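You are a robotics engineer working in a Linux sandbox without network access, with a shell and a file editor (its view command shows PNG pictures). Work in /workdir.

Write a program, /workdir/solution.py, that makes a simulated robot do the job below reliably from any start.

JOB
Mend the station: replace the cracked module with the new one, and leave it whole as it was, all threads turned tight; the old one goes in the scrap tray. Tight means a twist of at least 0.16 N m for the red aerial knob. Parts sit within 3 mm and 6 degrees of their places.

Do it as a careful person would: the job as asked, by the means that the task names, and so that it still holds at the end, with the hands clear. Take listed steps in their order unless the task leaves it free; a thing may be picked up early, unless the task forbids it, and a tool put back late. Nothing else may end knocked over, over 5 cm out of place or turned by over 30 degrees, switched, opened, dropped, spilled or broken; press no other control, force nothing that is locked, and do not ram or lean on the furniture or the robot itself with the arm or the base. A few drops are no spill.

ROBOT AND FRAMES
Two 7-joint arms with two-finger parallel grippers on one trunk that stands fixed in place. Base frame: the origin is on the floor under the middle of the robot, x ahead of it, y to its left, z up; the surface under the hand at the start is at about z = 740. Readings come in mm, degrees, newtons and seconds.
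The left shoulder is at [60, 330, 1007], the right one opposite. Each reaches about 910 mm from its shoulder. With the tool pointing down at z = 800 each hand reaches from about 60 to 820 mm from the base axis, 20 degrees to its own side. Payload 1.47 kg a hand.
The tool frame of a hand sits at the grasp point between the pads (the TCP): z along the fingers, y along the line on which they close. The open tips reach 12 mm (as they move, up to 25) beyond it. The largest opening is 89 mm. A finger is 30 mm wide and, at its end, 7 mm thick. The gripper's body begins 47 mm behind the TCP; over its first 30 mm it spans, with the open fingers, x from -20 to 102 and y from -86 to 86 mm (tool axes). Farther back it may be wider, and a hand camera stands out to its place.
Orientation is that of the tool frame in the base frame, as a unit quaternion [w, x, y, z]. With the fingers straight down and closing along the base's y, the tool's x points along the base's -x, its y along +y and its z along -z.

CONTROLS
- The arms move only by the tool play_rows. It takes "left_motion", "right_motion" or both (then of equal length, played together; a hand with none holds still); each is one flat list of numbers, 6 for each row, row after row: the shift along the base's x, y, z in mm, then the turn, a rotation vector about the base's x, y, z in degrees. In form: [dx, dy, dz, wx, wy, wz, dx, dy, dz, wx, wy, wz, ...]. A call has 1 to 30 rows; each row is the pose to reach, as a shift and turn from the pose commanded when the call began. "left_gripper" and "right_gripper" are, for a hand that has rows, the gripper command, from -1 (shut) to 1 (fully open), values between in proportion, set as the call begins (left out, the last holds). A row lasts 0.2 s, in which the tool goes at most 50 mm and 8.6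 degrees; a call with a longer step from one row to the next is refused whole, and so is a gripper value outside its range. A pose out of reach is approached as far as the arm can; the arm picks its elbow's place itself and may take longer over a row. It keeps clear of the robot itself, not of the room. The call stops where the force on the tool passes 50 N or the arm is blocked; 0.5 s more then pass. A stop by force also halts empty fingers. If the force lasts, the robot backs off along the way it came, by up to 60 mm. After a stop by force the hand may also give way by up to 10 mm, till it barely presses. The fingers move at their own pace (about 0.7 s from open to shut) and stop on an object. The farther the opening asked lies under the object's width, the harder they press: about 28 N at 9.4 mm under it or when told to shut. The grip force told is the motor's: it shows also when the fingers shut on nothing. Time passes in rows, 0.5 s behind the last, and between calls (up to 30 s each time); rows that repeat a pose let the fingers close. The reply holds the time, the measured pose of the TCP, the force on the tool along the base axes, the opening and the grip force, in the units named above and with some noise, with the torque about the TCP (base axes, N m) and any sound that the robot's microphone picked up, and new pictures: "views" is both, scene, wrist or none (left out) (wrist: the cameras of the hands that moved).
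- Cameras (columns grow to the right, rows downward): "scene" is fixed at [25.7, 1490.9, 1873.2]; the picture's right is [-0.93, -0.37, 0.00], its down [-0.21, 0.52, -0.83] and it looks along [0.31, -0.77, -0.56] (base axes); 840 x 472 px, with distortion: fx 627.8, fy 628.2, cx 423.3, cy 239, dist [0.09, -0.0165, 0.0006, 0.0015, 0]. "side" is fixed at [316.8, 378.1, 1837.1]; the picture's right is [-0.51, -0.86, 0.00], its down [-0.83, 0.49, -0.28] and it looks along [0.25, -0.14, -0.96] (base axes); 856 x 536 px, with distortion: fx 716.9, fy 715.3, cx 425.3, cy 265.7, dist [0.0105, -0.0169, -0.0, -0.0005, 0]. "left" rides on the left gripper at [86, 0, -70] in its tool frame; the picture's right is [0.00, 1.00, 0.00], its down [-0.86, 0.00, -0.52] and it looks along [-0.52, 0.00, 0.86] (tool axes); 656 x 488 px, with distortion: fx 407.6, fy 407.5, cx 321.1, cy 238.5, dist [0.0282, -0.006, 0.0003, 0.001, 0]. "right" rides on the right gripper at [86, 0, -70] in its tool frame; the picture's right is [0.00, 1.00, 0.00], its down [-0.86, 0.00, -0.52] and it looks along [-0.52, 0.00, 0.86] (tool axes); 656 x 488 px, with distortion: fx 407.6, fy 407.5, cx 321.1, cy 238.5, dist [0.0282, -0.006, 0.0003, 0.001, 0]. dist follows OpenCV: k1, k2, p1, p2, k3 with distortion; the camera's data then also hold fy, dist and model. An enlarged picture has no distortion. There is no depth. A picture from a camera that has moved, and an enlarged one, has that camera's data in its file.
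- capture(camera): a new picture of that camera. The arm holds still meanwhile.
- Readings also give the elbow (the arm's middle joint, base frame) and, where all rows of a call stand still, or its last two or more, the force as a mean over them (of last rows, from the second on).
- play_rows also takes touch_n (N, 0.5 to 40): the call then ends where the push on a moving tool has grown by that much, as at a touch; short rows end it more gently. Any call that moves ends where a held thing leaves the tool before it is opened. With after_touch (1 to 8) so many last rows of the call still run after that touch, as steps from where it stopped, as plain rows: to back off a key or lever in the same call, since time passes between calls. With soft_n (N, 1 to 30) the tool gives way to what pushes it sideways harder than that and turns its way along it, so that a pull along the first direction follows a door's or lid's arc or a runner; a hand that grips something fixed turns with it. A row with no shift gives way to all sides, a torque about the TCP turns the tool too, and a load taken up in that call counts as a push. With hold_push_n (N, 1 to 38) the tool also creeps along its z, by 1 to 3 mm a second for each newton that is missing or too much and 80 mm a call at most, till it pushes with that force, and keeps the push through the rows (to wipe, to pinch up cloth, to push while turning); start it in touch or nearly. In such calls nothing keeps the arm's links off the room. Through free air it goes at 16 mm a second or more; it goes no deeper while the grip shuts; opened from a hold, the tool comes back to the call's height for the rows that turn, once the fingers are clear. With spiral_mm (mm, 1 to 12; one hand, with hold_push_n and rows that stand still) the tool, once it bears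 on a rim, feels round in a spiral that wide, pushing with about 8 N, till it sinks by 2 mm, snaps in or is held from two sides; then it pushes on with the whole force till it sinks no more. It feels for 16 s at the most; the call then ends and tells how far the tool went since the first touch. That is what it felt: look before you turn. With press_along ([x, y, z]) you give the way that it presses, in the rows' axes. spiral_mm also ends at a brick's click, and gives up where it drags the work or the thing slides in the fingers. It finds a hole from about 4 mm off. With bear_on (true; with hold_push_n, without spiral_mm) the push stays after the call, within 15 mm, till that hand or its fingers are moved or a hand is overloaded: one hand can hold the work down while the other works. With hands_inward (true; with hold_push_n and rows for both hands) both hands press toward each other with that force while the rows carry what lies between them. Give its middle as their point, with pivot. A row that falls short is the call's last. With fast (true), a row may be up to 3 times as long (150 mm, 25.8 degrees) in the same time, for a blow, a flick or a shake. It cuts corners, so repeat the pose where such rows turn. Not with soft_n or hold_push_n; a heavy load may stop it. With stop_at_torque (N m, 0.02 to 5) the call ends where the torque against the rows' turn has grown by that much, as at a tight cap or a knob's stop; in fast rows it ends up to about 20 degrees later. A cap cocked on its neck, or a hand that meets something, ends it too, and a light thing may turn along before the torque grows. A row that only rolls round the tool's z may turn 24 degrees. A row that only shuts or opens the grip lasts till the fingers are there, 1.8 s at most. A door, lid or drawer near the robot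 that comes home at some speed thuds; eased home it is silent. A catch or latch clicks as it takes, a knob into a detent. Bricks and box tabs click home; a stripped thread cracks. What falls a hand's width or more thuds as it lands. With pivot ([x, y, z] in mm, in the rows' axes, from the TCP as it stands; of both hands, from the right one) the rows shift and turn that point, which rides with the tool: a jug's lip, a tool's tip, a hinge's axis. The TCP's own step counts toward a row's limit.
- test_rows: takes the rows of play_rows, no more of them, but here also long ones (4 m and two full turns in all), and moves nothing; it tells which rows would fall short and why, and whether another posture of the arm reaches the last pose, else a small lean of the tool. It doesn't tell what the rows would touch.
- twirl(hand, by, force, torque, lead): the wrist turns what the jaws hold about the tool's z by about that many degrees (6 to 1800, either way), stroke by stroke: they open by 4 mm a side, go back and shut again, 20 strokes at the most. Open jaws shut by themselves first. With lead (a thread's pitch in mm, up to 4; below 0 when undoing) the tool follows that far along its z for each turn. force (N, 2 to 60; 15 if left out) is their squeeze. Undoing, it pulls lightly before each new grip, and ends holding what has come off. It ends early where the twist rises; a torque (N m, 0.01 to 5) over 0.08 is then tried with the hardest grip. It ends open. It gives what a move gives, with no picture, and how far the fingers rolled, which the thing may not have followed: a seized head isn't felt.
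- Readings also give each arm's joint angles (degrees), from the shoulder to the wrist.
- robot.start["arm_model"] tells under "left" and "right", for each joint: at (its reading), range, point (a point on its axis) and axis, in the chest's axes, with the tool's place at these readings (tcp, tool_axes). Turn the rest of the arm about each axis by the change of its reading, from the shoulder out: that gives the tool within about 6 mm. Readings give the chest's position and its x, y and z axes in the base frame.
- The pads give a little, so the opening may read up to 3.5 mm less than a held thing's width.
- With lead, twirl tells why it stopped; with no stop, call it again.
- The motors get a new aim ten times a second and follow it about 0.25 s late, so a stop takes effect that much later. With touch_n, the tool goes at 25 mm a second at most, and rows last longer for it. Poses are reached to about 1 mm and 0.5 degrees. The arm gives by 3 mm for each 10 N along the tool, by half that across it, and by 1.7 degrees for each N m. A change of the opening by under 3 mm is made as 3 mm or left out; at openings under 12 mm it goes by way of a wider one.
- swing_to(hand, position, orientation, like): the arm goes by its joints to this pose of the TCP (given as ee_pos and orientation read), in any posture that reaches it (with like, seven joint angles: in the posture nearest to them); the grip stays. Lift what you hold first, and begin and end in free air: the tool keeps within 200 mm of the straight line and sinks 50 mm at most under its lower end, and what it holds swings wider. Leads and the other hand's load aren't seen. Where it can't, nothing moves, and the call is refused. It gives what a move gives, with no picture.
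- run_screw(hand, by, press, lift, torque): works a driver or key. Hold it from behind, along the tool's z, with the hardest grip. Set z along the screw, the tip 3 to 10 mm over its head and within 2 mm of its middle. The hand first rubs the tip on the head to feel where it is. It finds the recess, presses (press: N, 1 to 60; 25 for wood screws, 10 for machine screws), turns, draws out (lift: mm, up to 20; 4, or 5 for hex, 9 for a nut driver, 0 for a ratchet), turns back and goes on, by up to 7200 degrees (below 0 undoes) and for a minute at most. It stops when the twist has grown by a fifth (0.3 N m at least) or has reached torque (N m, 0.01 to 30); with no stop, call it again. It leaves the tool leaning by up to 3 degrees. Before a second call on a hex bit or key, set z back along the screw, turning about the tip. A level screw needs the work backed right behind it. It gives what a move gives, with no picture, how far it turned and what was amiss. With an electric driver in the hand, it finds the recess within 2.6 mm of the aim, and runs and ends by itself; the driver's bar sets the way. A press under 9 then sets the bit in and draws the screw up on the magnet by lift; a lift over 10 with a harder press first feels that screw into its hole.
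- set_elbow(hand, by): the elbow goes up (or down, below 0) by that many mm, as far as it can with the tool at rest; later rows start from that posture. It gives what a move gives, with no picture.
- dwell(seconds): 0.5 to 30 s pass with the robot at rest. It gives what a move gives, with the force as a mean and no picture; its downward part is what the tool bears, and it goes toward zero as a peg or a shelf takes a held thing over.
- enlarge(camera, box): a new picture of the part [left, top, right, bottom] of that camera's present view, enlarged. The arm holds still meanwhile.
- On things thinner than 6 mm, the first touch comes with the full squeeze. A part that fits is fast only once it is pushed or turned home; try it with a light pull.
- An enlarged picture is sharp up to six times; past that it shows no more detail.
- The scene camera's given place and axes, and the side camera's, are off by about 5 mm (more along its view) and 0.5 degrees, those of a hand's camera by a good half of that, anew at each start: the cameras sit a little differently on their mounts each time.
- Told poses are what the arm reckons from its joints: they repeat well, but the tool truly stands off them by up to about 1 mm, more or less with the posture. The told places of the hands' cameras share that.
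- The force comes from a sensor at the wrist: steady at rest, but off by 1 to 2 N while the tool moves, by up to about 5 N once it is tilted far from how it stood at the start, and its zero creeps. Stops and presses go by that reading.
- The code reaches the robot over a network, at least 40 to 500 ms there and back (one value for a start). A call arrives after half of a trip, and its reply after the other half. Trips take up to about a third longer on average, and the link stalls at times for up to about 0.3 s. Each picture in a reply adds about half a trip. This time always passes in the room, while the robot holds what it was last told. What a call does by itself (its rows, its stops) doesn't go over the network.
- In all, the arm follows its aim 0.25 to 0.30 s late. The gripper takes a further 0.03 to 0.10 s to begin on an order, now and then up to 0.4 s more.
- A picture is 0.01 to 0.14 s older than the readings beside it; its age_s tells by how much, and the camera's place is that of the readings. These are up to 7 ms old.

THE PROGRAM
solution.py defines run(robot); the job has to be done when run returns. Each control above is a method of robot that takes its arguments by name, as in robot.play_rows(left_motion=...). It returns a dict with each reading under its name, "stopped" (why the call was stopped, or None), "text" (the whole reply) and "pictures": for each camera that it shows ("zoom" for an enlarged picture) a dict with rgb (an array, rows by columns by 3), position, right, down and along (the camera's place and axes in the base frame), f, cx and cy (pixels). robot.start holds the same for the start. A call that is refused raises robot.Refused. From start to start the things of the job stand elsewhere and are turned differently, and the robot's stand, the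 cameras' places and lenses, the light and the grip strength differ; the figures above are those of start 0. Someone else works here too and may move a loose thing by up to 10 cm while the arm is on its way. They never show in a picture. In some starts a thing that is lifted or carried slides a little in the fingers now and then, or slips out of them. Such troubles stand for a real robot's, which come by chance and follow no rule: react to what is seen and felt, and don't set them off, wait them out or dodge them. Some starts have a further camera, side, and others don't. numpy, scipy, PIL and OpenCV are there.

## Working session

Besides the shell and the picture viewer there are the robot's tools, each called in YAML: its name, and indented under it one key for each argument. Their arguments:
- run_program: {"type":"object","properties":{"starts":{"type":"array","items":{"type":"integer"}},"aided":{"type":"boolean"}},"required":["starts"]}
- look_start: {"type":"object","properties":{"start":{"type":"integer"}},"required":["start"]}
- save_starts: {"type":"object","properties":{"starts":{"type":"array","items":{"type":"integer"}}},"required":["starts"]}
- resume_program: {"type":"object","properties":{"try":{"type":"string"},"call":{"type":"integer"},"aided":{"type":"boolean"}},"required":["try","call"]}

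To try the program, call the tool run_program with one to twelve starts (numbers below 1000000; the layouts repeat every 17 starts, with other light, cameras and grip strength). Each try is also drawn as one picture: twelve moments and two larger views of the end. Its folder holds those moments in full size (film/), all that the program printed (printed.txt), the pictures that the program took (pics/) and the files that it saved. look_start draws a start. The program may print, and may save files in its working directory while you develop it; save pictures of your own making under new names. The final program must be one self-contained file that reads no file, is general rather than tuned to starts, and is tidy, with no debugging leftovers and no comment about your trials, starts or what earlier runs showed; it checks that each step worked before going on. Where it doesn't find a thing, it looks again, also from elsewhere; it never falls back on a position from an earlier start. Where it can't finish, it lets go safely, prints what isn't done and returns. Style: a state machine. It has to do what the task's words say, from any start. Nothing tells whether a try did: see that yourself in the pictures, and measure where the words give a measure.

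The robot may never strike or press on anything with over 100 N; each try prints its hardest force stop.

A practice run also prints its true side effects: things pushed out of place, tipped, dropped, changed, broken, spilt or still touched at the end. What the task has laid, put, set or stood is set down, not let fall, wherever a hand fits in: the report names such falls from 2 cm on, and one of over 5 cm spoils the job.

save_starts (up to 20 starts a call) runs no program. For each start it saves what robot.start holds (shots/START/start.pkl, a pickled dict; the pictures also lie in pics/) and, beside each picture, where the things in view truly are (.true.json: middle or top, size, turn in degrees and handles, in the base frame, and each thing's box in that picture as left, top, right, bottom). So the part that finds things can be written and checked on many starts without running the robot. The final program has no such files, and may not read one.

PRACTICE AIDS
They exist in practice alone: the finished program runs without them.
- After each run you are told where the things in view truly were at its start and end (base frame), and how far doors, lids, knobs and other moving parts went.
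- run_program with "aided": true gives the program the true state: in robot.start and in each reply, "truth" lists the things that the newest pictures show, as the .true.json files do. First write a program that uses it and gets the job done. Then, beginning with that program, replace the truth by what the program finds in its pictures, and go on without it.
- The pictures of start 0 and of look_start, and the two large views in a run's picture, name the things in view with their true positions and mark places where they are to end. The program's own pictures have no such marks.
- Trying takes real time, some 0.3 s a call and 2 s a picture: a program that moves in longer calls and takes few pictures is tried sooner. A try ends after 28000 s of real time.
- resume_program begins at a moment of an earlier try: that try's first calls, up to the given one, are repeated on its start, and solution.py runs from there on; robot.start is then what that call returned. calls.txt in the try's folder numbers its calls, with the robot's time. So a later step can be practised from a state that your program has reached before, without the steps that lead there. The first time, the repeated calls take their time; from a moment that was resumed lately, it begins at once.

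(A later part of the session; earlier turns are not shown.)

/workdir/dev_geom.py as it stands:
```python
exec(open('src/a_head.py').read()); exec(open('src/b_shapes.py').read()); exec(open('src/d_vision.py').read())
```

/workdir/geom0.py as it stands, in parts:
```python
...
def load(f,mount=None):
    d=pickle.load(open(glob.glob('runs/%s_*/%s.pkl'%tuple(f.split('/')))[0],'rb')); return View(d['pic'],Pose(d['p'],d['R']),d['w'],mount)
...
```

```bash
cd /workdir; cat src/d_vision.py; cat xlib.py; cat geom0.py; cat summ.py
```

```text
# ----------------------------------------------------------------------------- pictures

FINGER_REACH = ([0, 15, 36, 46, 60, 75, 89], [24.5, 25.3, 24.4, 23.5, 20.9, 17.2, 12.3])
BINS = 8


def finger_reach(opening):
    """How far the finger tips stand beyond the tool point at this opening."""
    return float(np.interp(opening, *FINGER_REACH))


def box_corners(xs, ys, zs):
    return np.array([[x, y, z] for x in xs for y in ys for z in zs], float)


def finger_boxes(opening):
    """The corners of the boxes that enclose each finger and its links, in the tool frame."""
    gap, tip = opening / 2, finger_reach(opening)
    return [box_corners((-half, half), (side * (gap + y0), side * (gap + y1)), (tip - z0, tip - z1))
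            for side in (-1, 1)
            for half, y0, y1, z0, z1 in ((15.5, 0, 7.5, 0, 24), (16.5, 0, 13, 20, 44), (20, 2, 30, 42, 66))]


class View:
    """A picture and the geometry of its camera; mount is the camera's true pose in its told frame."""

    def __init__(self, picture, tool=None, opening=None, mount=None):
        self.rgb = np.asarray(picture["rgb"])
        self.size = np.array(self.rgb.shape[1::-1])
        axes = np.stack([picture["right"], picture["down"], picture["along"]], 1)
        self.told = Pose(picture["position"], Rotation.from_matrix(axes).as_matrix())
        self.camera = self.told @ mount if mount else self.told
        self.focal = np.array([picture["f"], picture.get("fy", picture["f"])])
        self.middle = np.array([picture["cx"], picture["cy"]])
        self.dist = picture.get("dist", np.zeros(5))
        self.tool, self.opening = tool, opening
        self.log = cv2.GaussianBlur(np.log(self.rgb.astype(np.float32) + 20), (0, 0), 0.8)
        self.edge_maps = {}
        self.usable = np.ones(self.rgb.shape[:2], np.uint8)
        if tool:
            for corners in finger_boxes(opening):
                cv2.fillConvexPoly(self.usable, cv2.convexHull(self.project(tool.outer(corners)).astype(np.int32)), 0)

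    def project(self, points):
        p = self.camera.inner(points)
        depth = np.maximum(p[..., 2], 1.0)
        x, y = np.clip(p[..., 0] / depth, -2, 2), np.clip(p[..., 1] / depth, -2, 2)
        k1, k2, p1, p2, k3 = self.dist
        r2 = np.minimum(x * x + y * y, 2.0)
        gain = 1 + r2 * (k1 + r2 * (k2 + r2 * k3))
        bent = np.stack([x * gain + 2 * p1 * x * y + p2 * (r2 + 2 * x * x),
                         y * gain + p1 * (r2 + 2 * y * y) + 2 * p2 * x * y], -1)
        return np.where(p[..., 2:] > 1, bent * self.focal + self.middle, -1e3)

    def cells(self, pixels):
        """The row and column of each pixel, and whether it lies in the picture."""
        inside = np.all((pixels > 2) & (pixels < self.size - 3), -1)
        cells = np.rint(np.clip(pixels, 0, self.size - 1)).astype(int)
        return cells[..., 1], cells[..., 0], inside

    def shows(self, points):
        rows, columns, inside = self.cells(self.project(points))
        return inside & (self.usable[rows, columns] > 0)

    def scale(self, point):
        """Pixels per mm at this point."""
        return self.focal[0] / max(self.camera.inner(point)[2], 30.0)

    def edge_map(self, blur):
        """For each direction and pixel, how much more of an edge there is than in the neighbourhood."""
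        if blur not in self.edge_maps:
            gx, gy = (cv2.Sobel(self.log, cv2.CV_32F, *d, ksize=3) / 8 for d in ((1, 0), (0, 1)))
            c, s = np.sum(gx * gx - gy * gy, 2), np.sum(2 * gx * gy, 2)
            power = np.hypot(c, s) + 1e-9
            strength = power / (power + 0.05 ** 2)
            maps = []
            for angle in np.arange(BINS) * 2 * np.pi / BINS:
                edge = (strength * np.maximum((c * np.cos(angle) + s * np.sin(angle)) / power, 0) ** 2).astype("f4")
                maps.append(cv2.GaussianBlur(edge, (0, 0), blur) - cv2.blur(edge, (25, 25)))
            self.edge_maps[blur] = np.array(maps) * self.usable
        return self.edge_maps[blur]

    def normals(self, points, tangents):
        along = unit(self.project(points + 0.1 * tangents) - self.project(points))
        return np.stack([-along[:, 1], along[:, 0]], 1)

    def nearest_edges(self, pixels, normals, reach):
        """Along each normal, the offset to the most likely edge, and that edge's weight (0: none)."""
        offsets = np.arange(-np.ceil(reach) - 2, np.ceil(reach) + 2.1, 0.5)
        along = np.stack([normals[:, 1], -normals[:, 0]], 1)
        grid = pixels[:, None] + offsets[None, :, None] * normals[:, None]
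        strips = np.mean([cv2.remap(self.log, (grid + k * along[:, None]).astype(np.float32), None, cv2.INTER_LINEAR,
                                    borderMode=cv2.BORDER_REPLICATE) for k in (-1.5, 0, 1.5)], 0)
        slope = np.linalg.norm(strips[:, 2:] - strips[:, :-2], axis=2)
        before, here, after, offsets = slope[:, :-2], slope[:, 1:-1], slope[:, 2:], offsets[2:-2]
        strength = np.where((here >= before) & (here > after) & (here > 0.018), here / (here + 0.05), 0)
        best = np.argmax(strength * np.exp(-0.5 * (offsets / (0.6 * reach)) ** 2), 1)
        pick = np.arange(len(best)), best
        fine = 0.25 * (after[pick] - before[pick]) / np.maximum(2 * here[pick] - after[pick] - before[pick], 1e-6)
        return offsets[best] + np.clip(fine, -0.25, 0.25), strength[pick]


# ----------------------------------------------------------------------------- fitting
# A body is a list of (shape, pose) in the body's own frame.

def placed(body, pose):
    return [(shape, pose @ place) for shape, place in body]


def hidden(points, eye, solids):
    """Which of the points the solids hide from the eye."""
    steps = np.concatenate([np.arange(1.0, 40, 1.5), np.arange(40.0, 200, 2.5)])
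    rays = points[:, None] + unit(eye - points)[:, None] * steps[:, None]
    covered = np.zeros(len(points), bool)
    for shape, pose in solids:
        covered[~covered] = shape.holds(pose.inner(rays[~covered])).any(1)
    return covered


def visible_edges(view, body, pose, others=()):
    """The points and tangents of a body's edges that this view should show."""
    solids, eye = placed(body, pose), view.camera.p
    pieces = [(at.outer(p), t @ at.R.T) for shape, at in solids for p, t in shape.edges(at.inner(eye))]
    points, tangents = (np.concatenate(column) for column in zip(*pieces))
    keep = view.shows(points)
    keep[keep] = ~hidden(points[keep], eye, solids + list(others))
    return points[keep], tangents[keep]


def best_shift(view, points, tangents, shifts, blur):
    """The shift that lays the edges best on those of the picture, and how well they then lie."""
    every = max(1, len(points) // 220)
    points, tangents = points[::every], tangents[::every]
    normals = view.normals(points, tangents)
    bins = np.rint(np.arctan2(normals[:, 1], normals[:, 0]) * BINS / np.pi).astype(int) % BINS
    rows, columns, inside = view.cells(view.project(points[None] + shifts[:, None]))
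    scores = np.mean(view.edge_map(blur)[bins, rows, columns] * inside, 1)
    return shifts[np.argmax(scores)], float(scores.max())


def shift_grid(ranges, step, axes=np.eye(3)):
    lines = [np.linspace(-r, r, 2 * int(np.ceil(r / step)) + 1) for r in ranges]
    return np.stack(np.meshgrid(*lines), -1).reshape(-1, 3) @ axes.T


def motion_slopes(view, points, normals, frame):
    """How far each edge moves across itself in the picture per mm and degree of a motion in frame."""
    here = view.project(points)
    slope = np.stack([np.sum((view.project(points + 0.05 * e) - here) * normals, 1) / 0.05 for e in frame.R.T], 1)
    return np.hstack([slope, np.radians(np.cross(frame.inner(points), slope))])


def tukey(residuals, limit):
    return np.maximum(1 - (residuals / limit) ** 2, 0) ** 2


Fit = namedtuple("Fit", "pose quality count")


def refine(view, body, pose, freedom, others=(), axes=np.eye(3), reaches=(4, 3, 2, 1.5, 1.5)):
    """Pull a body's edges onto the picture's; freedom is the doubt in each of its six motions."""
    freedom, moved = np.asarray(freedom, float), np.zeros(6)
    for i, reach in enumerate(reaches):
        if i % 2 == 0:
            points, tangents = visible_edges(view, body, pose, others)
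            if len(points) < 20:
                return Fit(pose, 0.0, len(points))
            own_points, own_tangents = pose.inner(points), tangents @ pose.R
        points = pose.outer(own_points)
        normals = view.normals(points, own_tangents @ pose.R.T)
        offsets, strengths = view.nearest_edges(view.project(points), normals, reach)
        slopes = motion_slopes(view, points, normals, Pose(pose.p, axes)) * freedom
        step = np.zeros(6)
        for limit in (1.6 * reach, reach, 0.8 * reach):
            weighted = slopes.T * (strengths * tukey(offsets - slopes @ step, limit))
            step = np.linalg.solve(weighted @ slopes + 2 * np.eye(6), weighted @ offsets - 2 * moved)
        moved += step
        pose = Pose(pose.p + axes @ (step * freedom)[:3], turn(axes @ (step * freedom)[3:]) @ pose.R)
    quality = np.mean((strengths > 0) * tukey(offsets - slopes @ step, 1.6) * np.minimum(1.5 * strengths + 0.2, 1))
    return Fit(pose, float(quality), len(points))


import numpy as np, cv2, pickle
from scipy.spatial.transform import Rotation as Ro
np.set_printoptions(precision=2,suppress=True,linewidth=200)
def quat(R):
    q=Ro.from_matrix(R).as_quat(); return [float(q[3]),float(q[0]),float(q[1]),float(q[2])]
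def rot(q): return Ro.from_quat([q[1],q[2],q[3],q[0]]).as_matrix()
DOWN=np.diag([-1.,1,-1])
def Rz(a): return Ro.from_euler('z',a,degrees=True).as_matrix()
def Ry(a): return Ro.from_euler('y',a,degrees=True).as_matrix()
def Rx(a): return Ro.from_euler('x',a,degrees=True).as_matrix()
class A:
    def __init__(s,robot): s.r=robot; s.last=robot.start; s.shots=[]
    def p(s,h): return np.array(s.last[h+'_ee_pos'])
    def R(s,h): return rot(s.last[h+'_orientation'])
    def log(s,h,tag,r):
        s.last=r
        extra=[l[:90] for l in r['text'].split('\n') if not l.startswith(('left_','right_','chest','t:','left joints','right joints','stopped'))]
        e=Ro.from_matrix(s.R(h)@DOWN.T).as_euler('xyz',degrees=True)
        print(tag,'t',r['t'],h,r[h+'_ee_pos'],e,'F',r[h+'_wrist_force'],'T',r[h+'_ft_torque'],'w',r[h+'_width'],r[h+'_gripper_force'],'j7',r[h+'_joint angles'][6],(r['stopped'] or '')[:70],extra)
        return r
    def move(s,h,p=None,R=None,step=35,hold=0,tag='mv',grip=None,**k):
        p0=s.p(h);R0=s.R(h)
        d=np.zeros(3) if p is None else np.array(p)-p0; w=np.zeros(3) if R is None else Ro.from_matrix(R@R0.T).as_rotvec(degrees=True)
        n=min(30-hold,int(max(np.linalg.norm(d)/step,np.linalg.norm(w)/7))+1)
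        rows=[]
        for i in list(range(1,n+1))+[n]*hold: rows+=list(d*i/n)+list(w*i/n)
        if grip is not None: k[h+'_gripper']=float(np.clip(grip/89*2-1,-1,1))
        return s.log(h,tag,s.r.play_rows(**{h+'_motion':[float(x) for x in rows]},**k))
    def by(s,h,d,**k): return s.move(h,s.p(h)+d,**k)
    def snap(s,h,name):
        r=s.r.capture(camera=h); s.pic=r['pictures'][h]
        s.save(name,s.pic,h); return s.pic
    def save(s,name,pic,h):
        pickle.dump(dict(pic=pic,p=s.p(h),R=s.R(h),w=s.last[h+'_width']),open(name+'.pkl','wb'))
        cv2.imwrite(name+'.png',pic['rgb'][:,:,::-1])
    def zoom(s,h,name,P,half=100):
        p,R=s.p(h),s.R(h)
        pic=dict(position=p+R@[86,0,-70],right=R@[0,1,0],down=R@[-.856,0,-.517],along=R@[-.517,0,.856],f=407.6,cx=321,cy=238)
        u,v=proj(pic,P); hv=half*488/656
        u=np.clip(u,half,656-half); v=np.clip(v,hv,488-hv)
        r=s.r.enlarge(camera=h,box=[int(u-half),int(v-hv),int(u+half),int(v+hv)])
        s.save(name,r['pictures']['zoom'],h)
def proj(pic,P):
    d=np.array(P)-pic['position']; z=d@pic['along']
    return pic['cx']+pic['f']*d@pic['right']/z, pic['cy']+pic['f']*d@pic['down']/z
def setdown(a,h,xy,R,z0,tag,open_to):
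    p=a.p(h)
    a.move(h,[xy[0],xy[1],p[2]],R)
    a.move(h,[xy[0],xy[1],z0+8],R)
    a.move(h,[xy[0],xy[1],z0-10],step=2,touch_n=3,tag='touch_'+tag)
    a.move(h,grip=open_to,hold=3)
def weigh(a,h,tag): a.log(h,tag,a.r.dwell(seconds=0.5))
exec(open('dev_geom.py').read())
import pickle,glob
from scipy.optimize import least_squares
np.set_printoptions(precision=2,suppress=True,linewidth=200)
def load(f,mount=None):
    d=pickle.load(open(glob.glob('runs/%s_*/%s.pkl'%tuple(f.split('/')))[0],'rb')); return View(d['pic'],Pose(d['p'],d['R']),d['w'],mount)
def draw(view,pts,scale=1):
    im=cv2.resize(view.rgb[:,:,::-1].copy(),None,fx=scale,fy=scale,interpolation=cv2.INTER_CUBIC)
    for u in view.project(pts): cv2.circle(im,tuple(np.rint(((u+.5)*scale-.5)*8).astype(int)),8,(0,255,0),-1,cv2.LINE_AA,3)
    return im
O=Pose([0,0,0])
def ring(R=73.5,t=9.5,z=6.5,l=20,sr=3.5):
    sp=[Turned([(sr,16),(sr,65)],frame=Pose([0,0,z],about_z(a)@turn([0,90,0])),spacing=4) for a in (0,90,180,270)]
    for s in sp: s.circles=[]
    return [chamfered(16,30,3,bore=5.7),Torus(R,t,z,(l,-l))]+sp
def array(z=11.5,a=20,x0=29,x1=104,w=40):
    return [chamfered(15,20,3,bore=5.7)]+[Slab(Pose([s*(x0+x1)/2,0,z],turn([a,0,0])),x1-x0,w,3) for s in(-1,1)]
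SH=dict(knob=[Turned([(14,0),(14,15),(7.5,22),(1.9,22.01),(1.4,32.5)])],array=array(),crew=[chamfered(18,26,3,lines=(10.5,15.5),bore=5.7)],ring=ring(),
  module=[chamfered(23,40,3,lines=(7.5,10.2,29.8,32.5),bore=5.7)],engine=[chamfered(20,22,3,bore=5.7)],stand=[Turned([(60,0),(60,11),(57,14)],spacing=5),Turned([(12,14),(9,36)]),Turned([(4,36),(4,183),(2.8,185)])])
ZS=dict(stand=0,engine=36,module=58,ring=98,crew=128,array=154,knob=174)
def stack(top):
    return [(s,Pose([0,0,ZS[n]])) for n in list(ZS)[:list(ZS).index(top)+1] for s in SH[n]]
if __name__=='__main__':
    from mont import mont
    ims=[]
    for f,top in [('003/h1','knob'),('003/k0','knob'),('003/h1a','knob'),('006/r0','ring'),('006/r2','ring'),('007/m0','module')]:
        v=load(f); P=Pose([615,272,748],about_z(-93)); B=stack(top)
        p,t=visible_edges(v,B,P)
        s,sc=best_shift(v,p,t,shift_grid((6,6,6),1),2)
        fit=refine(v,B,P.shifted(s),[3,3,3,.3,.3,2]); print(f,s,sc,fit.pose.p,fit.pose.yaw,fit.quality,fit.count)
        ims.append(draw(v,visible_edges(v,B,fit.pose)[0]))
    mont(ims,3,656,'v/a.png')
import json,pickle,sys,glob
for s in sorted([int(p.split('/')[1]) for p in glob.glob('shots/*')]):
    d=pickle.load(open(f'shots/{s}/start.pkl','rb'))
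    T={}
    for f in glob.glob(f'shots/{s}/pics/*.true.json'):
        for t in json.load(open(f))['things']: T[t['name']]=t
    print('==',s,d['left_ee_pos'],d['right_ee_pos'],list(d['pictures']),d['chest position'], d['left_orientation'], d['right_orientation'])
    for n,t in sorted(T.items(),key=lambda kv:kv[1].get('foot_top_z',[0])[0]):
        print('   ',n,t.get('centre',t.get('top')),t['size'],t['yaw'],t.get('foot_top_z'), {k:v for k,v in t.items() if k not in('name','centre','top','size','yaw','foot_top_z','box','tilt')})
```

```bash
cd /workdir; python3 -c "
import pickle,numpy as np
np.set_printoptions(precision=1,suppress=True,linewidth=200)
for s in range(17):
    d=pickle.load(open(f'shots/{s}/start.pkl','rb'))
    print(s,d['left_ee_pos'],d['left_joint angles'],d['left_elbow'],'|',d['right_ee_pos'],d['right_joint angles'],d['right_elbow'],list(d['pictures']))
d=pickle.load(open(f'shots/0/start.pkl','rb'))
print(d.keys())
import pprint
pprint.pprint(d['arm_model'],width=200)
print(d['text'])
"; python3 summ.py | grep -E "==|new|tray|stand|board" | cut -c1-150
```

```text
0 [437.2, 473.4, 1182.7] [-62.6, -13.0, 34.6, 92.1, 7.4, 98.6, 152.4] [75.1, 294.9, 1301.8] | [318.8, -30.9, 1143.8] [44.0, -14.2, 4.2, 102.6, 1.0, 91.5, -131.9] [41.9, -342.1, 1303.9] ['scene', 'right', 'left', 'side']
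1 [376.7, 268.9, 1116.0] [50.1, -33.9, -26.6, 119.0, -14.5, 92.1, -152.9] [-2.0, 440.0, 1276.1] | [384.1, -76.0, 1155.0] [36.7, -10.5, 1.2, 97.2, 0.2, 93.3, -142.1] [58.1, -330.1, 1304.9] ['scene', 'right', 'left', 'side']
2 [463.7, 468.3, 1109.4] [-78.1, -16.3, 50.1, 103.6, 12.4, 87.1, 150.1] [89.0, 273.0, 1298.1] | [461.8, -29.5, 1135.8] [21.6, 7.1, 16.8, 80.9, -2.1, 92.4, -141.7] [133.9, -283.7, 1291.9] ['scene', 'right', 'left', 'side']
3 [333.1, 205.6, 1161.7] [67.0, -36.2, -25.5, 112.4, -15.0, 100.7, -137.0] [28.0, 463.1, 1272.1] | [364.1, -145.6, 1199.7] [64.8, -20.3, -24.2, 96.2, -8.4, 102.4, -139.8] [55.0, -391.2, 1297.9] ['scene', 'right', 'left', 'side']
4 [356.9, 161.7, 1168.2] [68.0, -26.7, -26.4, 105.6, -11.7, 98.5, -137.6] [48.1, 422.1, 1290.0] | [361.0, -151.0, 1182.2] [70.3, -24.1, -27.8, 101.2, -11.2, 100.2, -137.4] [57.1, -410.8, 1293.1] ['scene', 'right', 'left', 'side']
5 [317.4, 229.5, 1187.2] [68.1, -39.3, -25.0, 109.2, -16.2, 106.8, -136.5] [25.2, 476.0, 1263.8] | [387.0, -62.1, 1190.7] [35.4, -6.0, 3.6, 86.4, 0.4, 99.6, -141.0] [76.1, -315.0, 1304.0] ['scene', 'right', 'left', 'side']
6 [327.4, 214.6, 1145.8] [78.0, -43.3, -30.8, 116.3, -21.1, 101.9, -130.1] [50.9, 500.1, 1251.1] | [367.6, -136.3, 1158.4] [60.8, -21.3, -21.4, 104.7, -7.7, 95.2, -139.8] [47.1, -392.7, 1298.0] ['scene', 'right', 'left', 'side']
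7 [347.9, 180.7, 1152.5] [73.9, -33.4, -29.9, 111.2, -16.2, 98.2, -134.1] [50.9, 455.9, 1277.1] | [367.4, -134.6, 1188.7] [60.1, -18.9, -20.7, 97.7, -6.7, 99.9, -140.8] [51.9, -381.0, 1299.9] ['scene', 'right', 'left', 'side']
8 [299.6, 252.1, 1184.0] [59.5, -42.5, -20.7, 112.6, -14.5, 107.5, -140.6] [-5.9, 479.0, 1256.0] | [320.3, -3.9, 1203.4] [45.8, -5.9, 5.2, 84.0, 0.3, 101.9, -128.9] [71.9, -310.8, 1304.0] ['scene', 'right', 'left', 'side']
9 [305.3, 245.4, 1172.7] [69.7, -44.9, -25.3, 113.9, -18.4, 107.3, -134.6] [20.8, 500.0, 1247.9] | [318.0, -37.2, 1180.4] [42.8, -13.1, 4.7, 95.2, 1.1, 97.8, -132.5] [46.0, -337.1, 1303.8] ['scene', 'right', 'left', 'side']
10 [356.0, 163.2, 1163.9] [68.5, -27.5, -26.7, 106.9, -12.1, 97.9, -137.3] [48.1, 426.0, 1289.0] | [379.9, -92.4, 1094.3] [45.3, -15.5, -7.4, 112.0, -1.9, 83.3, -141.6] [45.0, -354.9, 1302.8] ['scene', 'right', 'left', 'side']
11 [336.3, 201.0, 1133.7] [54.6, -34.3, -19.1, 118.1, -10.7, 94.6, -142.2] [2.0, 440.9, 1276.9] | [360.3, -153.4, 1116.7] [61.5, -26.9, -22.8, 115.6, -10.1, 89.5, -139.1] [35.0, -417.9, 1290.2] ['scene', 'right', 'left', 'side']
12 [337.6, 199.3, 1176.2] [62.8, -32.5, -23.2, 108.5, -12.5, 101.6, -139.5] [25.0, 442.8, 1280.0] | [382.3, -85.3, 1167.9] [40.3, -11.1, -2.7, 95.6, -0.5, 95.6, -142.3] [58.0, -335.2, 1305.2] ['scene', 'right', 'left', 'side']
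13 [360.7, 151.8, 1094.3] [56.1, -26.5, -19.2, 119.8, -8.6, 85.5, -140.8] [26.0, 411.0, 1290.9] | [334.8, -202.6, 1195.0] [68.3, -32.9, -25.7, 104.4, -14.2, 105.3, -137.5] [36.8, -450.0, 1278.8] ['scene', 'right', 'left', 'side']
14 [349.8, 176.1, 1096.0] [74.3, -36.0, -31.9, 121.8, -18.1, 89.9, -132.4] [50.0, 468.9, 1270.0] | [348.2, -177.7, 1134.5] [61.7, -31.1, -23.1, 115.2, -11.6, 93.8, -139.2] [26.1, -437.0, 1283.1] ['scene', 'right', 'left', 'side']
15 [371.9, 122.8, 1163.7] [50.7, -17.6, -13.3, 101.9, -4.0, 95.3, -142.4] [44.0, 368.9, 1302.1] | [352.0, -172.4, 1163.4] [69.7, -29.6, -27.4, 108.0, -13.3, 98.6, -136.6] [47.0, -436.0, 1285.0] ['scene', 'right', 'left', 'side']
16 [343.7, 187.5, 1185.0] [68.1, -30.7, -26.1, 105.0, -13.2, 102.7, -137.7] [40.9, 440.1, 1283.1] | [381.7, -87.7, 1161.8] [43.5, -11.9, -5.5, 97.3, -1.2, 94.5, -141.9] [57.1, -339.8, 1303.9] ['scene', 'right', 'left', 'side']
dict_keys(['stopped', 'text', 't', 'left_ee_pos', 'left_orientation', 'left_wrist_force', 'left_ft_torque', 'left_width', 'left_gripper_force', 'left_joint angles', 'left_elbow', 'right_ee_pos', 'right_orientation', 'right_wrist_force', 'right_ft_torque', 'right_width', 'right_gripper_force', 'right_joint angles', 'right_elbow', 'chest position', 'chest axes', 'pictures', 'arm_model'])
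{'left': {'at': [-62.58, -12.98, 34.57, 92.12, 7.41, 98.56, 152.41],
          'axis': [[0.0, 0.0, -1.0], [-0.8877, 0.4604, 0.0], [0.1035, 0.1994, -0.9744], [-0.4764, 0.8699, 0.1275], [-0.8764, -0.4581, -0.1488], [-0.4632, 0.8862, -0.0001], [0.0, 0.0, 1.0]],
          'point': [[60.0, 330.0, 0.0], [60.0, 330.0, 0.0], [29.7, 271.6, 285.5], [75.5, 295.2, 295.2], [370.2, 438.0, 422.2], [370.2, 438.0, 422.2], [437.5, 473.2, 325.2]],
          'range': [[-175.0, 175.0], [-116.0, 118.0], [-175.0, 175.0], [-3.0, 181.0], [-175.0, 175.0], [-95.0, 178.0], [-175.0, 175.0]],
          'slides': [False, False, False, False, False, False, False],
          'tcp': [437.5, 473.2, 175.4],
          'tool_axes': [[-1.0, -0.0002, 0.0], [-0.0002, 1.0, 0.0], [0.0, 0.0, -1.0]]},
 'right': {'at': [44.03, -14.18, 4.2, 102.63, 1.03, 91.55, -131.88],
           'axis': [[0.0, 0.0, 1.0], [-0.695, 0.719, 0.0], [-0.1762, -0.1703, 0.9695], [-0.7442, 0.6677, -0.0179], [0.6672, 0.7444, 0.0265], [-0.7447, 0.6674, 0.0001], [-0.0005, -0.0003, -1.0]],
           'point': [[60.0, -330.0, 0.0], [60.0, -330.0, 0.0], [8.4, -379.9, 284.1], [42.2, -341.8, 296.9], [268.3, -87.5, 383.4], [268.3, -87.5, 383.4], [319.0, -30.9, 286.4]],
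           'range': [[-175.0, 175.0], [-116.0, 118.0], [-175.0, 175.0], [-3.0, 181.0], [-175.0, 175.0], [-95.0, 178.0], [-175.0, 175.0]],
           'slides': [False, False, False, False, False, False, False],
           'tcp': [318.9, -31.0, 136.6],
           'tool_axes': [[-1.0, -0.0002, 0.0005], [-0.0002, 1.0, -0.0003], [-0.0005, -0.0003, -1.0]]}}
t: 0.0
left_ee_pos: [437.2, 473.4, 1182.7]
left_orientation: [0.0, 0.0, 1.0, 0.0]
left_wrist_force: [0.0, 0.0, 0.0]
left_ft_torque: [0.0, 0.0, 0.0]
left_width: 88.9
left_gripper_force: 0.1
left_joint angles: [-62.6, -13.0, 34.6, 92.1, 7.4, 98.6, 152.4]
left_elbow: [75.1, 294.9, 1301.8]
right_ee_pos: [318.8, -30.9, 1143.8]
right_orientation: [0.0, 0.0, 1.0, 0.0]
right_wrist_force: [0.0, 0.0, 0.0]
right_ft_torque: [0.0, 0.0, 0.0]
right_width: 88.9
right_gripper_force: 0.0
right_joint angles: [44.0, -14.2, 4.2, 102.6, 1.0, 91.5, -131.9]
right_elbow: [41.9, -342.1, 1303.9]
chest position: [0.0, -0.0, 1007.1]
chest axes: [[1.0, 0.0004, 0.0], [-0.0004, 1.0, 0.0], [0.0, 0.0, 1.0]]
== 0 [437.2, 473.4, 1182.7] [318.8, -30.9, 1143.8] ['scene', 'right', 'left', 'side'] [0.0, -0.0, 1007.1] [0.0, 0.0, 1.0, 0.0] [0.0, 0.0, 1.0, 0.0]
    scrap tray [569.0, -28.0, 752.0] [114.0, 94.0] -89.0 None {}
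    station stand [615.0, 272.0, 840.0] [120.0, 120.0, 185.0] -93.0 [748.0, 933.0] {}
    new module [461.0, 126.0, 768.0] [46.0, 46.0, 40.0] -102.0 [748.0, 788.0] {}
== 1 [376.7, 268.9, 1116.0] [384.1, -76.0, 1155.0] ['scene', 'right', 'left', 'side'] [-0.1, -0.1, 1006.9] [-0.001, -0.001, 1.0, 0.001] [0.0, 0.0, 1.0
    station stand [561.0, 235.0, 840.0] [120.0, 120.0, 185.0] -134.0 [748.0, 933.0] {}
    new module [567.0, -20.0, 768.0] [46.0, 46.0, 40.0] 91.0 [748.0, 788.0] {}
    scrap tray [566.0, -143.0, 761.0] [120.0, 100.0, 26.0] -91.0 [748.0, 774.0] {}
== 2 [463.7, 468.3, 1109.4] [461.8, -29.5, 1135.8] ['scene', 'right', 'left', 'side'] [0.0, -0.0, 1007.1] [0.0, 0.001, 1.0, 0.0] [-0.001, 0.0, 1.0, -0
    new module [379.0, 34.0, 760.0] [46.0, 46.0, 40.0] -33.0 [740.0, 780.0] {}
    station board [595.0, 279.0, 744.0] [800.0, 320.0, 8.0] -88.0 [740.0, 748.0] {}
    station stand [550.0, 320.0, 840.0] [120.0, 120.0, 185.0] -67.0 [748.0, 933.0] {}
    scrap tray [571.0, -12.0, 761.0] [120.0, 100.0, 26.0] -88.0 [748.0, 774.0] {}
== 3 [333.1, 205.6, 1161.7] [364.1, -145.6, 1199.7] ['scene', 'right', 'left', 'side'] [0.1, -0.0, 1006.9] [0.0, 0.0, 1.0, 0.0] [0.0, 0.001, 1.0, 0.0]
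    scrap tray [621.0, -122.0, 752.0] [114.0, 94.0] -87.0 None {}
    new module [477.0, -34.0, 765.0] [46.0, 46.0, 40.0] 28.0 [738.0, 792.0] {}
    station stand [606.0, 121.0, 840.0] [120.0, 120.0, 185.0] -67.0 [748.0, 933.0] {}
== 4 [356.9, 161.7, 1168.2] [361.0, -151.0, 1182.2] ['scene', 'right', 'left', 'side'] [0.1, -0.1, 1007.1] [0.0, 0.0, 1.0, 0.0] [0.0, -0.001, 1.0, 0.0
    scrap tray [551.0, -171.0, 752.0] [114.0, 94.0] -90.0 None {}
    station stand [592.0, 94.0, 840.0] [120.0, 120.0, 185.0] -68.0 [748.0, 933.0] {}
    new module [527.0, -53.0, 768.0] [46.0, 46.0, 40.0] 99.0 [748.0, 788.0] {}
== 5 [317.4, 229.5, 1187.2] [387.0, -62.1, 1190.7] ['scene', 'right', 'left', 'side'] [-0.0, 0.1, 1006.9] [0.0, -0.001, 1.0, 0.0] [0.0, 0.0, 1.0, 0.0]
    scrap tray [609.0, -111.0, 752.0] [114.0, 94.0] -92.0 None {}
    station stand [640.0, 268.0, 840.0] [120.0, 120.0, 185.0] -46.0 [748.0, 933.0] {}
    new module [504.0, 55.0, 768.0] [46.0, 46.0, 40.0] 141.0 [748.0, 788.0] {}
== 6 [327.4, 214.6, 1145.8] [367.6, -136.3, 1158.4] ['scene', 'right', 'left', 'side'] [-0.1, -0.2, 1006.8] [0.001, 0.001, 1.0, 0.0] [0.0, 0.001, 1.0,
    scrap tray [621.0, -181.0, 752.0] [114.0, 94.0] -88.0 None {}
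    station stand [563.0, 133.0, 840.0] [120.0, 120.0, 185.0] -47.0 [748.0, 933.0] {}
    new module [608.0, -1.0, 768.0] [46.0, 46.0, 40.0] 78.0 [748.0, 788.0] {}
== 7 [347.9, 180.7, 1152.5] [367.4, -134.6, 1188.7] ['scene', 'right', 'left', 'side'] [-0.1, 0.0, 1007.1] [0.0, 0.0, 1.0, 0.0] [0.001, -0.001, 1.0, 0
    scrap tray [716.0, -242.0, 752.0] [114.0, 94.0] -87.0 None {}
    station stand [705.0, 106.0, 840.0] [120.0, 120.0, 185.0] -106.0 [748.0, 933.0] {}
    new module [606.0, -136.0, 768.0] [46.0, 46.0, 40.0] -14.0 [748.0, 788.0] {}
== 8 [299.6, 252.1, 1184.0] [320.3, -3.9, 1203.4] ['scene', 'right', 'left', 'side'] [0.3, -0.3, 1006.8] [0.0, 0.0, 1.0, 0.0] [0.001, 0.0, 1.0, -0.002
    scrap tray [575.0, -46.0, 752.0] [114.0, 94.0] -88.0 None {}
    station stand [568.0, 275.0, 840.0] [120.0, 120.0, 185.0] -36.0 [748.0, 933.0] {}
    new module [550.0, 113.0, 768.0] [46.0, 46.0, 40.0] 134.0 [748.0, 788.0] {}
== 9 [305.3, 245.4, 1172.7] [318.0, -37.2, 1180.4] ['scene', 'right', 'left', 'side'] [-0.1, 0.1, 1006.9] [-0.001, 0.001, 1.0, 0.001] [0.0, 0.0, 1.0, 
    scrap tray [634.0, -82.0, 752.0] [114.0, 94.0] -94.0 None {}
    new module [491.0, 62.0, 760.0] [46.0, 46.0, 40.0] 45.0 [740.0, 780.0] {}
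    station stand [709.0, 210.0, 840.0] [120.0, 120.0, 185.0] -60.0 [748.0, 933.0] {}
== 10 [356.0, 163.2, 1163.9] [379.9, -92.4, 1094.3] ['scene', 'right', 'left', 'side'] [-0.0, -0.1, 1007.1] [0.0, 0.0, 1.0, 0.0] [0.0, 0.0, 1.0, 0.001
    new module [435.0, -146.0, 765.0] [46.0, 46.0, 40.0] 51.0 [738.0, 792.0] {}
    scrap tray [423.0, -11.0, 759.0] [120.0, 100.0, 26.0] 75.0 [740.0, 777.0] {}
    station stand [575.0, 126.0, 840.0] [120.0, 120.0, 185.0] -81.0 [748.0, 933.0] {}
== 11 [336.3, 201.0, 1133.7] [360.3, -153.4, 1116.7] ['scene', 'right', 'left', 'side'] [-0.0, 0.2, 1006.9] [0.001, -0.001, 1.0, 0.0] [0.0, -0.001, 1.
    new module [469.0, -138.0, 764.0] [46.0, 46.0, 40.0] -69.0 [739.0, 790.0] {}
    station stand [610.0, 131.0, 840.0] [120.0, 120.0, 185.0] -125.0 [748.0, 933.0] {}
    scrap tray [604.0, -123.0, 761.0] [120.0, 100.0, 26.0] 120.0 [748.0, 774.0] {}
== 12 [337.6, 199.3, 1176.2] [382.3, -85.3, 1167.9] ['scene', 'right', 'left', 'side'] [-0.0, 0.0, 1007.1] [0.0, -0.001, 1.0, 0.0] [0.0, 0.0, 1.0, 0.0
    scrap tray [570.0, -149.0, 752.0] [114.0, 94.0] -90.0 None {}
    new module [434.0, 4.0, 766.0] [46.0, 46.0, 40.0] 178.0 [740.0, 792.0] {}
    station stand [588.0, 191.0, 840.0] [120.0, 120.0, 185.0] -106.0 [748.0, 933.0] {}
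== 13 [360.7, 151.8, 1094.3] [334.8, -202.6, 1195.0] ['scene', 'right', 'left', 'side'] [-0.0, 0.1, 1007.0] [0.001, 0.002, 1.0, 0.001] [0.0, 0.0, 1.0,
    scrap tray [556.0, -178.0, 752.0] [114.0, 94.0] -94.0 None {}
    station board [609.0, 30.0, 744.0] [800.0, 320.0, 8.0] -90.0 [740.0, 748.0] {}
    station stand [595.0, -5.0, 840.0] [120.0, 120.0, 185.0] -142.0 [748.0, 933.0] {}
    new module [456.0, -96.0, 768.0] [46.0, 46.0, 40.0] 69.0 [748.0, 788.0] {}
== 14 [349.8, 176.1, 1096.0] [348.2, -177.7, 1134.5] ['scene', 'right', 'left', 'side'] [-0.0, 0.0, 1007.1] [0.0, -0.001, 1.0, 0.0] [0.0, -0.002, 1.0,
    scrap tray [625.0, -190.0, 752.0] [114.0, 94.0] -90.0 None {}
    new module [421.0, -22.0, 760.0] [46.0, 46.0, 40.0] -2.0 [740.0, 780.0] {}
    station stand [690.0, 64.0, 840.0] [120.0, 120.0, 185.0] -117.0 [748.0, 933.0] {}
== 15 [371.9, 122.8, 1163.7] [352.0, -172.4, 1163.4] ['scene', 'right', 'left', 'side'] [0.1, -0.0, 1007.0] [0.0, 0.0, 1.0, 0.0] [0.0, 0.0, 1.0, 0.0]
    station stand [606.0, 2.0, 840.0] [120.0, 120.0, 185.0] -87.0 [748.0, 933.0] {}
    new module [574.0, 147.0, 768.0] [46.0, 46.0, 40.0] 130.0 [748.0, 788.0] {}
    scrap tray [516.0, -177.0, 761.0] [120.0, 100.0, 26.0] 175.0 [748.0, 774.0] {}
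== 16 [343.7, 187.5, 1185.0] [381.7, -87.7, 1161.8] ['scene', 'right', 'left', 'side'] [0.2, 0.1, 1007.0] [0.0, 0.0, 1.0, 0.0] [0.0, 0.0, 1.0, 0.0]
    scrap tray [601.0, -159.0, 752.0] [114.0, 94.0] 0.0 None {}
    new module [486.0, -118.0, 765.0] [46.0, 46.0, 40.0] -30.0 [738.0, 792.0] {}
    station stand [661.0, 163.0, 840.0] [120.0, 120.0, 185.0] -74.0 [748.0, 933.0] {}
```

View /workdir/start0/pics/000_scene.png

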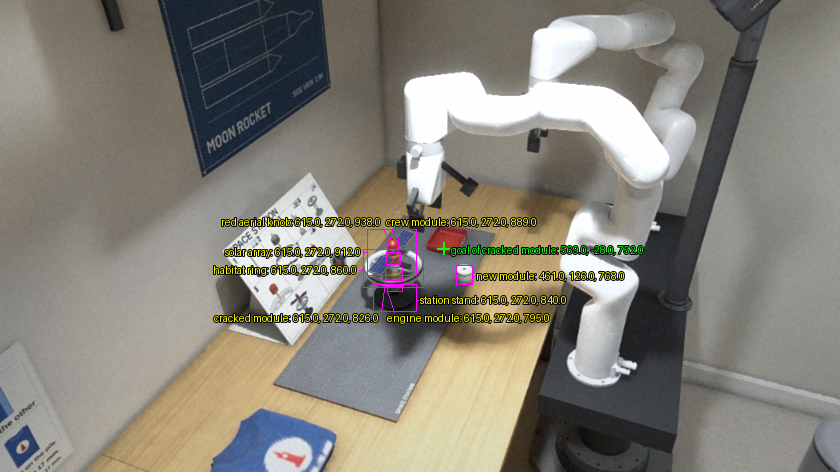

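View /workdir/start0/pics/000_side.png

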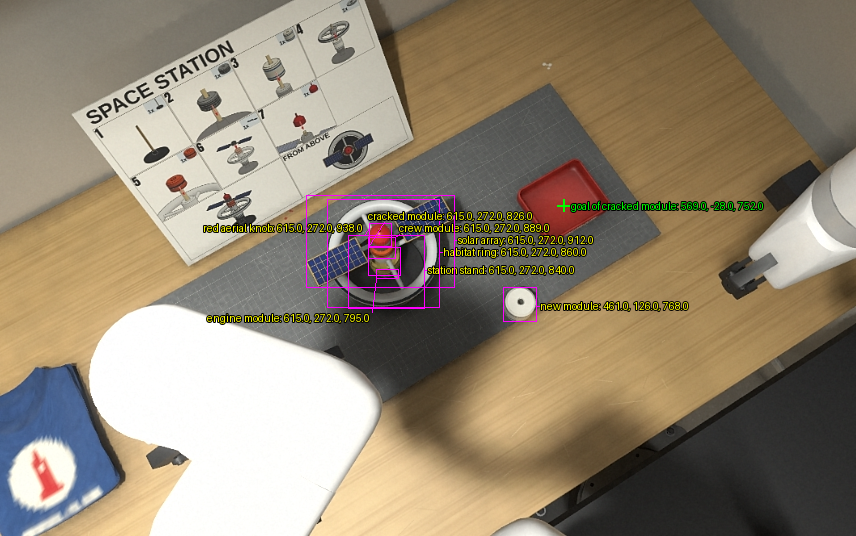

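save_starts:
  starts: [17,18,19,20,21,22,23,24,25,26,27,28,29,30,31,32,33,34,35,36]

```text
shots/17: start.pkl, pics/000_scene.true.json, pics/000_right.true.json, pics/000_left.true.json, pics/000_side.true.json
shots/18: start.pkl, pics/000_scene.true.json, pics/000_right.true.json, pics/000_left.true.json, pics/000_side.true.json
shots/19: start.pkl, pics/000_scene.true.json, pics/000_right.true.json, pics/000_left.true.json, pics/000_side.true.json
shots/20: start.pkl, pics/000_scene.true.json, pics/000_right.true.json, pics/000_left.true.json, pics/000_side.true.json
shots/21: start.pkl, pics/000_scene.true.json, pics/000_right.true.json, pics/000_left.true.json, pics/000_side.true.json
shots/22: start.pkl, pics/000_scene.true.json, pics/000_right.true.json, pics/000_left.true.json, pics/000_side.true.json
shots/23: start.pkl, pics/000_scene.true.json, pics/000_right.true.json, pics/000_left.true.json, pics/000_side.true.json
shots/24: start.pkl, pics/000_scene.true.json, pics/000_right.true.json, pics/000_left.true.json, pics/000_side.true.json
shots/25: start.pkl, pics/000_scene.true.json, pics/000_right.true.json, pics/000_left.true.json, pics/000_side.true.json
shots/26: start.pkl, pics/000_scene.true.json, pics/000_right.true.json, pics/000_left.true.json, pics/000_side.true.json
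shots/27: start.pkl, pics/000_scene.true.json, pics/000_right.true.json, pics/000_left.true.json, pics/000_side.true.json
shots/28: start.pkl, pics/000_scene.true.json, pics/000_right.true.json, pics/000_left.true.json, pics/000_side.true.json
shots/29: start.pkl, pics/000_scene.true.json, pics/000_right.true.json, pics/000_left.true.json, pics/000_side.true.json
shots/30: start.pkl, pics/000_scene.true.json, pics/000_right.true.json, pics/000_left.true.json, pics/000_side.true.json
shots/31: start.pkl, pics/000_scene.true.json, pics/000_right.true.json, pics/000_left.true.json, pics/000_side.true.json
shots/32: start.pkl, pics/000_scene.true.json, pics/000_right.true.json, pics/000_left.true.json, pics/000_side.true.json
shots/33: start.pkl, pics/000_scene.true.json, pics/000_right.true.json, pics/000_left.true.json, pics/000_side.true.json
shots/34: start.pkl, pics/000_scene.true.json, pics/000_right.true.json, pics/000_left.true.json, pics/000_side.true.json
shots/35: start.pkl, pics/000_scene.true.json, pics/000_right.true.json, pics/000_left.true.json, pics/000_side.true.json
shots/36: start.pkl, pics/000_scene.true.json, pics/000_right.true.json, pics/000_left.true.json, pics/000_side.true.json
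```

```bash
cd /workdir; cat dev_geom.py | head -5; cat mont.py; ls shots/0/pics; cat shots/3/pics/000_left.true.json | head -c 1500
```

```text
exec(open('src/a_head.py').read()); exec(open('src/b_shapes.py').read()); exec(open('src/d_vision.py').read())
import sys,cv2,numpy as np
def mont(files,cols,w=None,out='m.png',labels=None):
    ims=[cv2.imread(f) if isinstance(f,str) else f for f in files]
    w=w or ims[0].shape[1]
    ims=[cv2.resize(i,(w,int(i.shape[0]*w/i.shape[1])),interpolation=cv2.INTER_AREA if w<i.shape[1] else cv2.INTER_CUBIC) for i in ims]
    h=max(i.shape[0] for i in ims)
    rows=(len(ims)+cols-1)//cols
    M=np.zeros((rows*h,cols*w,3),np.uint8)
    for k,i in enumerate(ims):
        if labels is not None: 
            i=i.copy(); cv2.putText(i,str(labels[k]),(4,18),0,0.6,(0,255,255),2)
        M[k//cols*h:k//cols*h+i.shape[0],k%cols*w:k%cols*w+w]=i
    cv2.imwrite(out,M)
if __name__=='__main__':
    out,cols,w=sys.argv[1],int(sys.argv[2]),int(sys.argv[3])
    mont(sys.argv[4:],cols,w,out,labels=['/'.join(f.replace('/pics','').split('/')[-2:])[:-4] for f in sys.argv[4:]])
000_left.json
000_left.png
000_left.true.json
000_right.json
000_right.png
000_right.true.json
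000_scene.json
000_scene.png
000_scene.true.json
000_side.json
000_side.png
000_side.true.json
{"time_s": 0.0, "things": [{"name": "station stand", "centre": [606.0, 121.0, 840.0], "size": [120.0, 120.0, 185.0], "yaw": -67.0, "tilt": 0, "foot_top_z": [748.0, 933.0], "box": [222, 243, 305, 312]}, {"name": "engine module", "centre": [606.0, 121.0, 795.0], "size": [40.0, 40.0, 22.0], "yaw": -67.0, "tilt": 0, "foot_top_z": [784.0, 806.0], "box": [246, 289, 276, 299]}, {"name": "new module", "centre": [477.0, -34.0, 765.0], "size": [46.0, 46.0, 40.0], "yaw": 28.0, "tilt": 14, "foot_top_z": [738.0, 792.0], "box": [110, 182, 158, 223]}, {"name": "habitat ring", "centre": [606.0, 121.0, 859.0], "size": [167.0, 167.0, 33.0], "yaw": -67.0, "tilt": 0, "foot_top_z": [843.0, 876.0], "box": [188, 274, 319, 375]}, {"name": "crew module", "centre": [606.0, 121.0, 889.0], "size": [36.0, 36.0, 26.0], "yaw": -67.0, "tilt": 0, "foot_top_z": [876.0, 902.0], "box": [233, 331, 266, 362]}, {"name": "solar array", "centre": [606.0, 121.0, 912.0], "size": [208.0, 40.0, 20.0], "yaw": -67.0, "tilt": 0, "foot_top_z": [902.0, 922.0], "box": [172, 321, 339, 394]}, {"name": "red aerial knob", "centre": [606.0, 121.0, 938.0], "size": [28.0, 28.0, 33.0], "yaw": -67.0, "tilt": 0, "foot_top_z": [922.0, 955.0], "box": [230, 361, 259, 396]}, {"name": "cracked module", "centre": [606.0, 121.0, 826.0], "size": [46.0, 46.0, 40.0], "yaw": -67.0, "tilt": 0, "foot_top_z": [806.0, 846.0], "box": [237, 290, 277, 332]}, {"name": "scrap tray", "top": [621.0, -122.0, 752.0], "size": [114.0, 94.0], "yaw": -87.0}]}
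```

```bash
cd /workdir; python3 mont.py v/a.png 5 400 $(for s in 17 18 19 20 21 22 23 24 25 26 27 28 29 30 31 32 33 34 35 36; do echo shots/$s/pics/000_left.png; done); python3 mont.py v/b.png 5 400 $(for s in 17 18 19 20 21 22 23 24 25 26 27 28 29 30 31 32 33 34 35 36; do echo shots/$s/pics/000_right.png; done)
```

```text
(no output)
```

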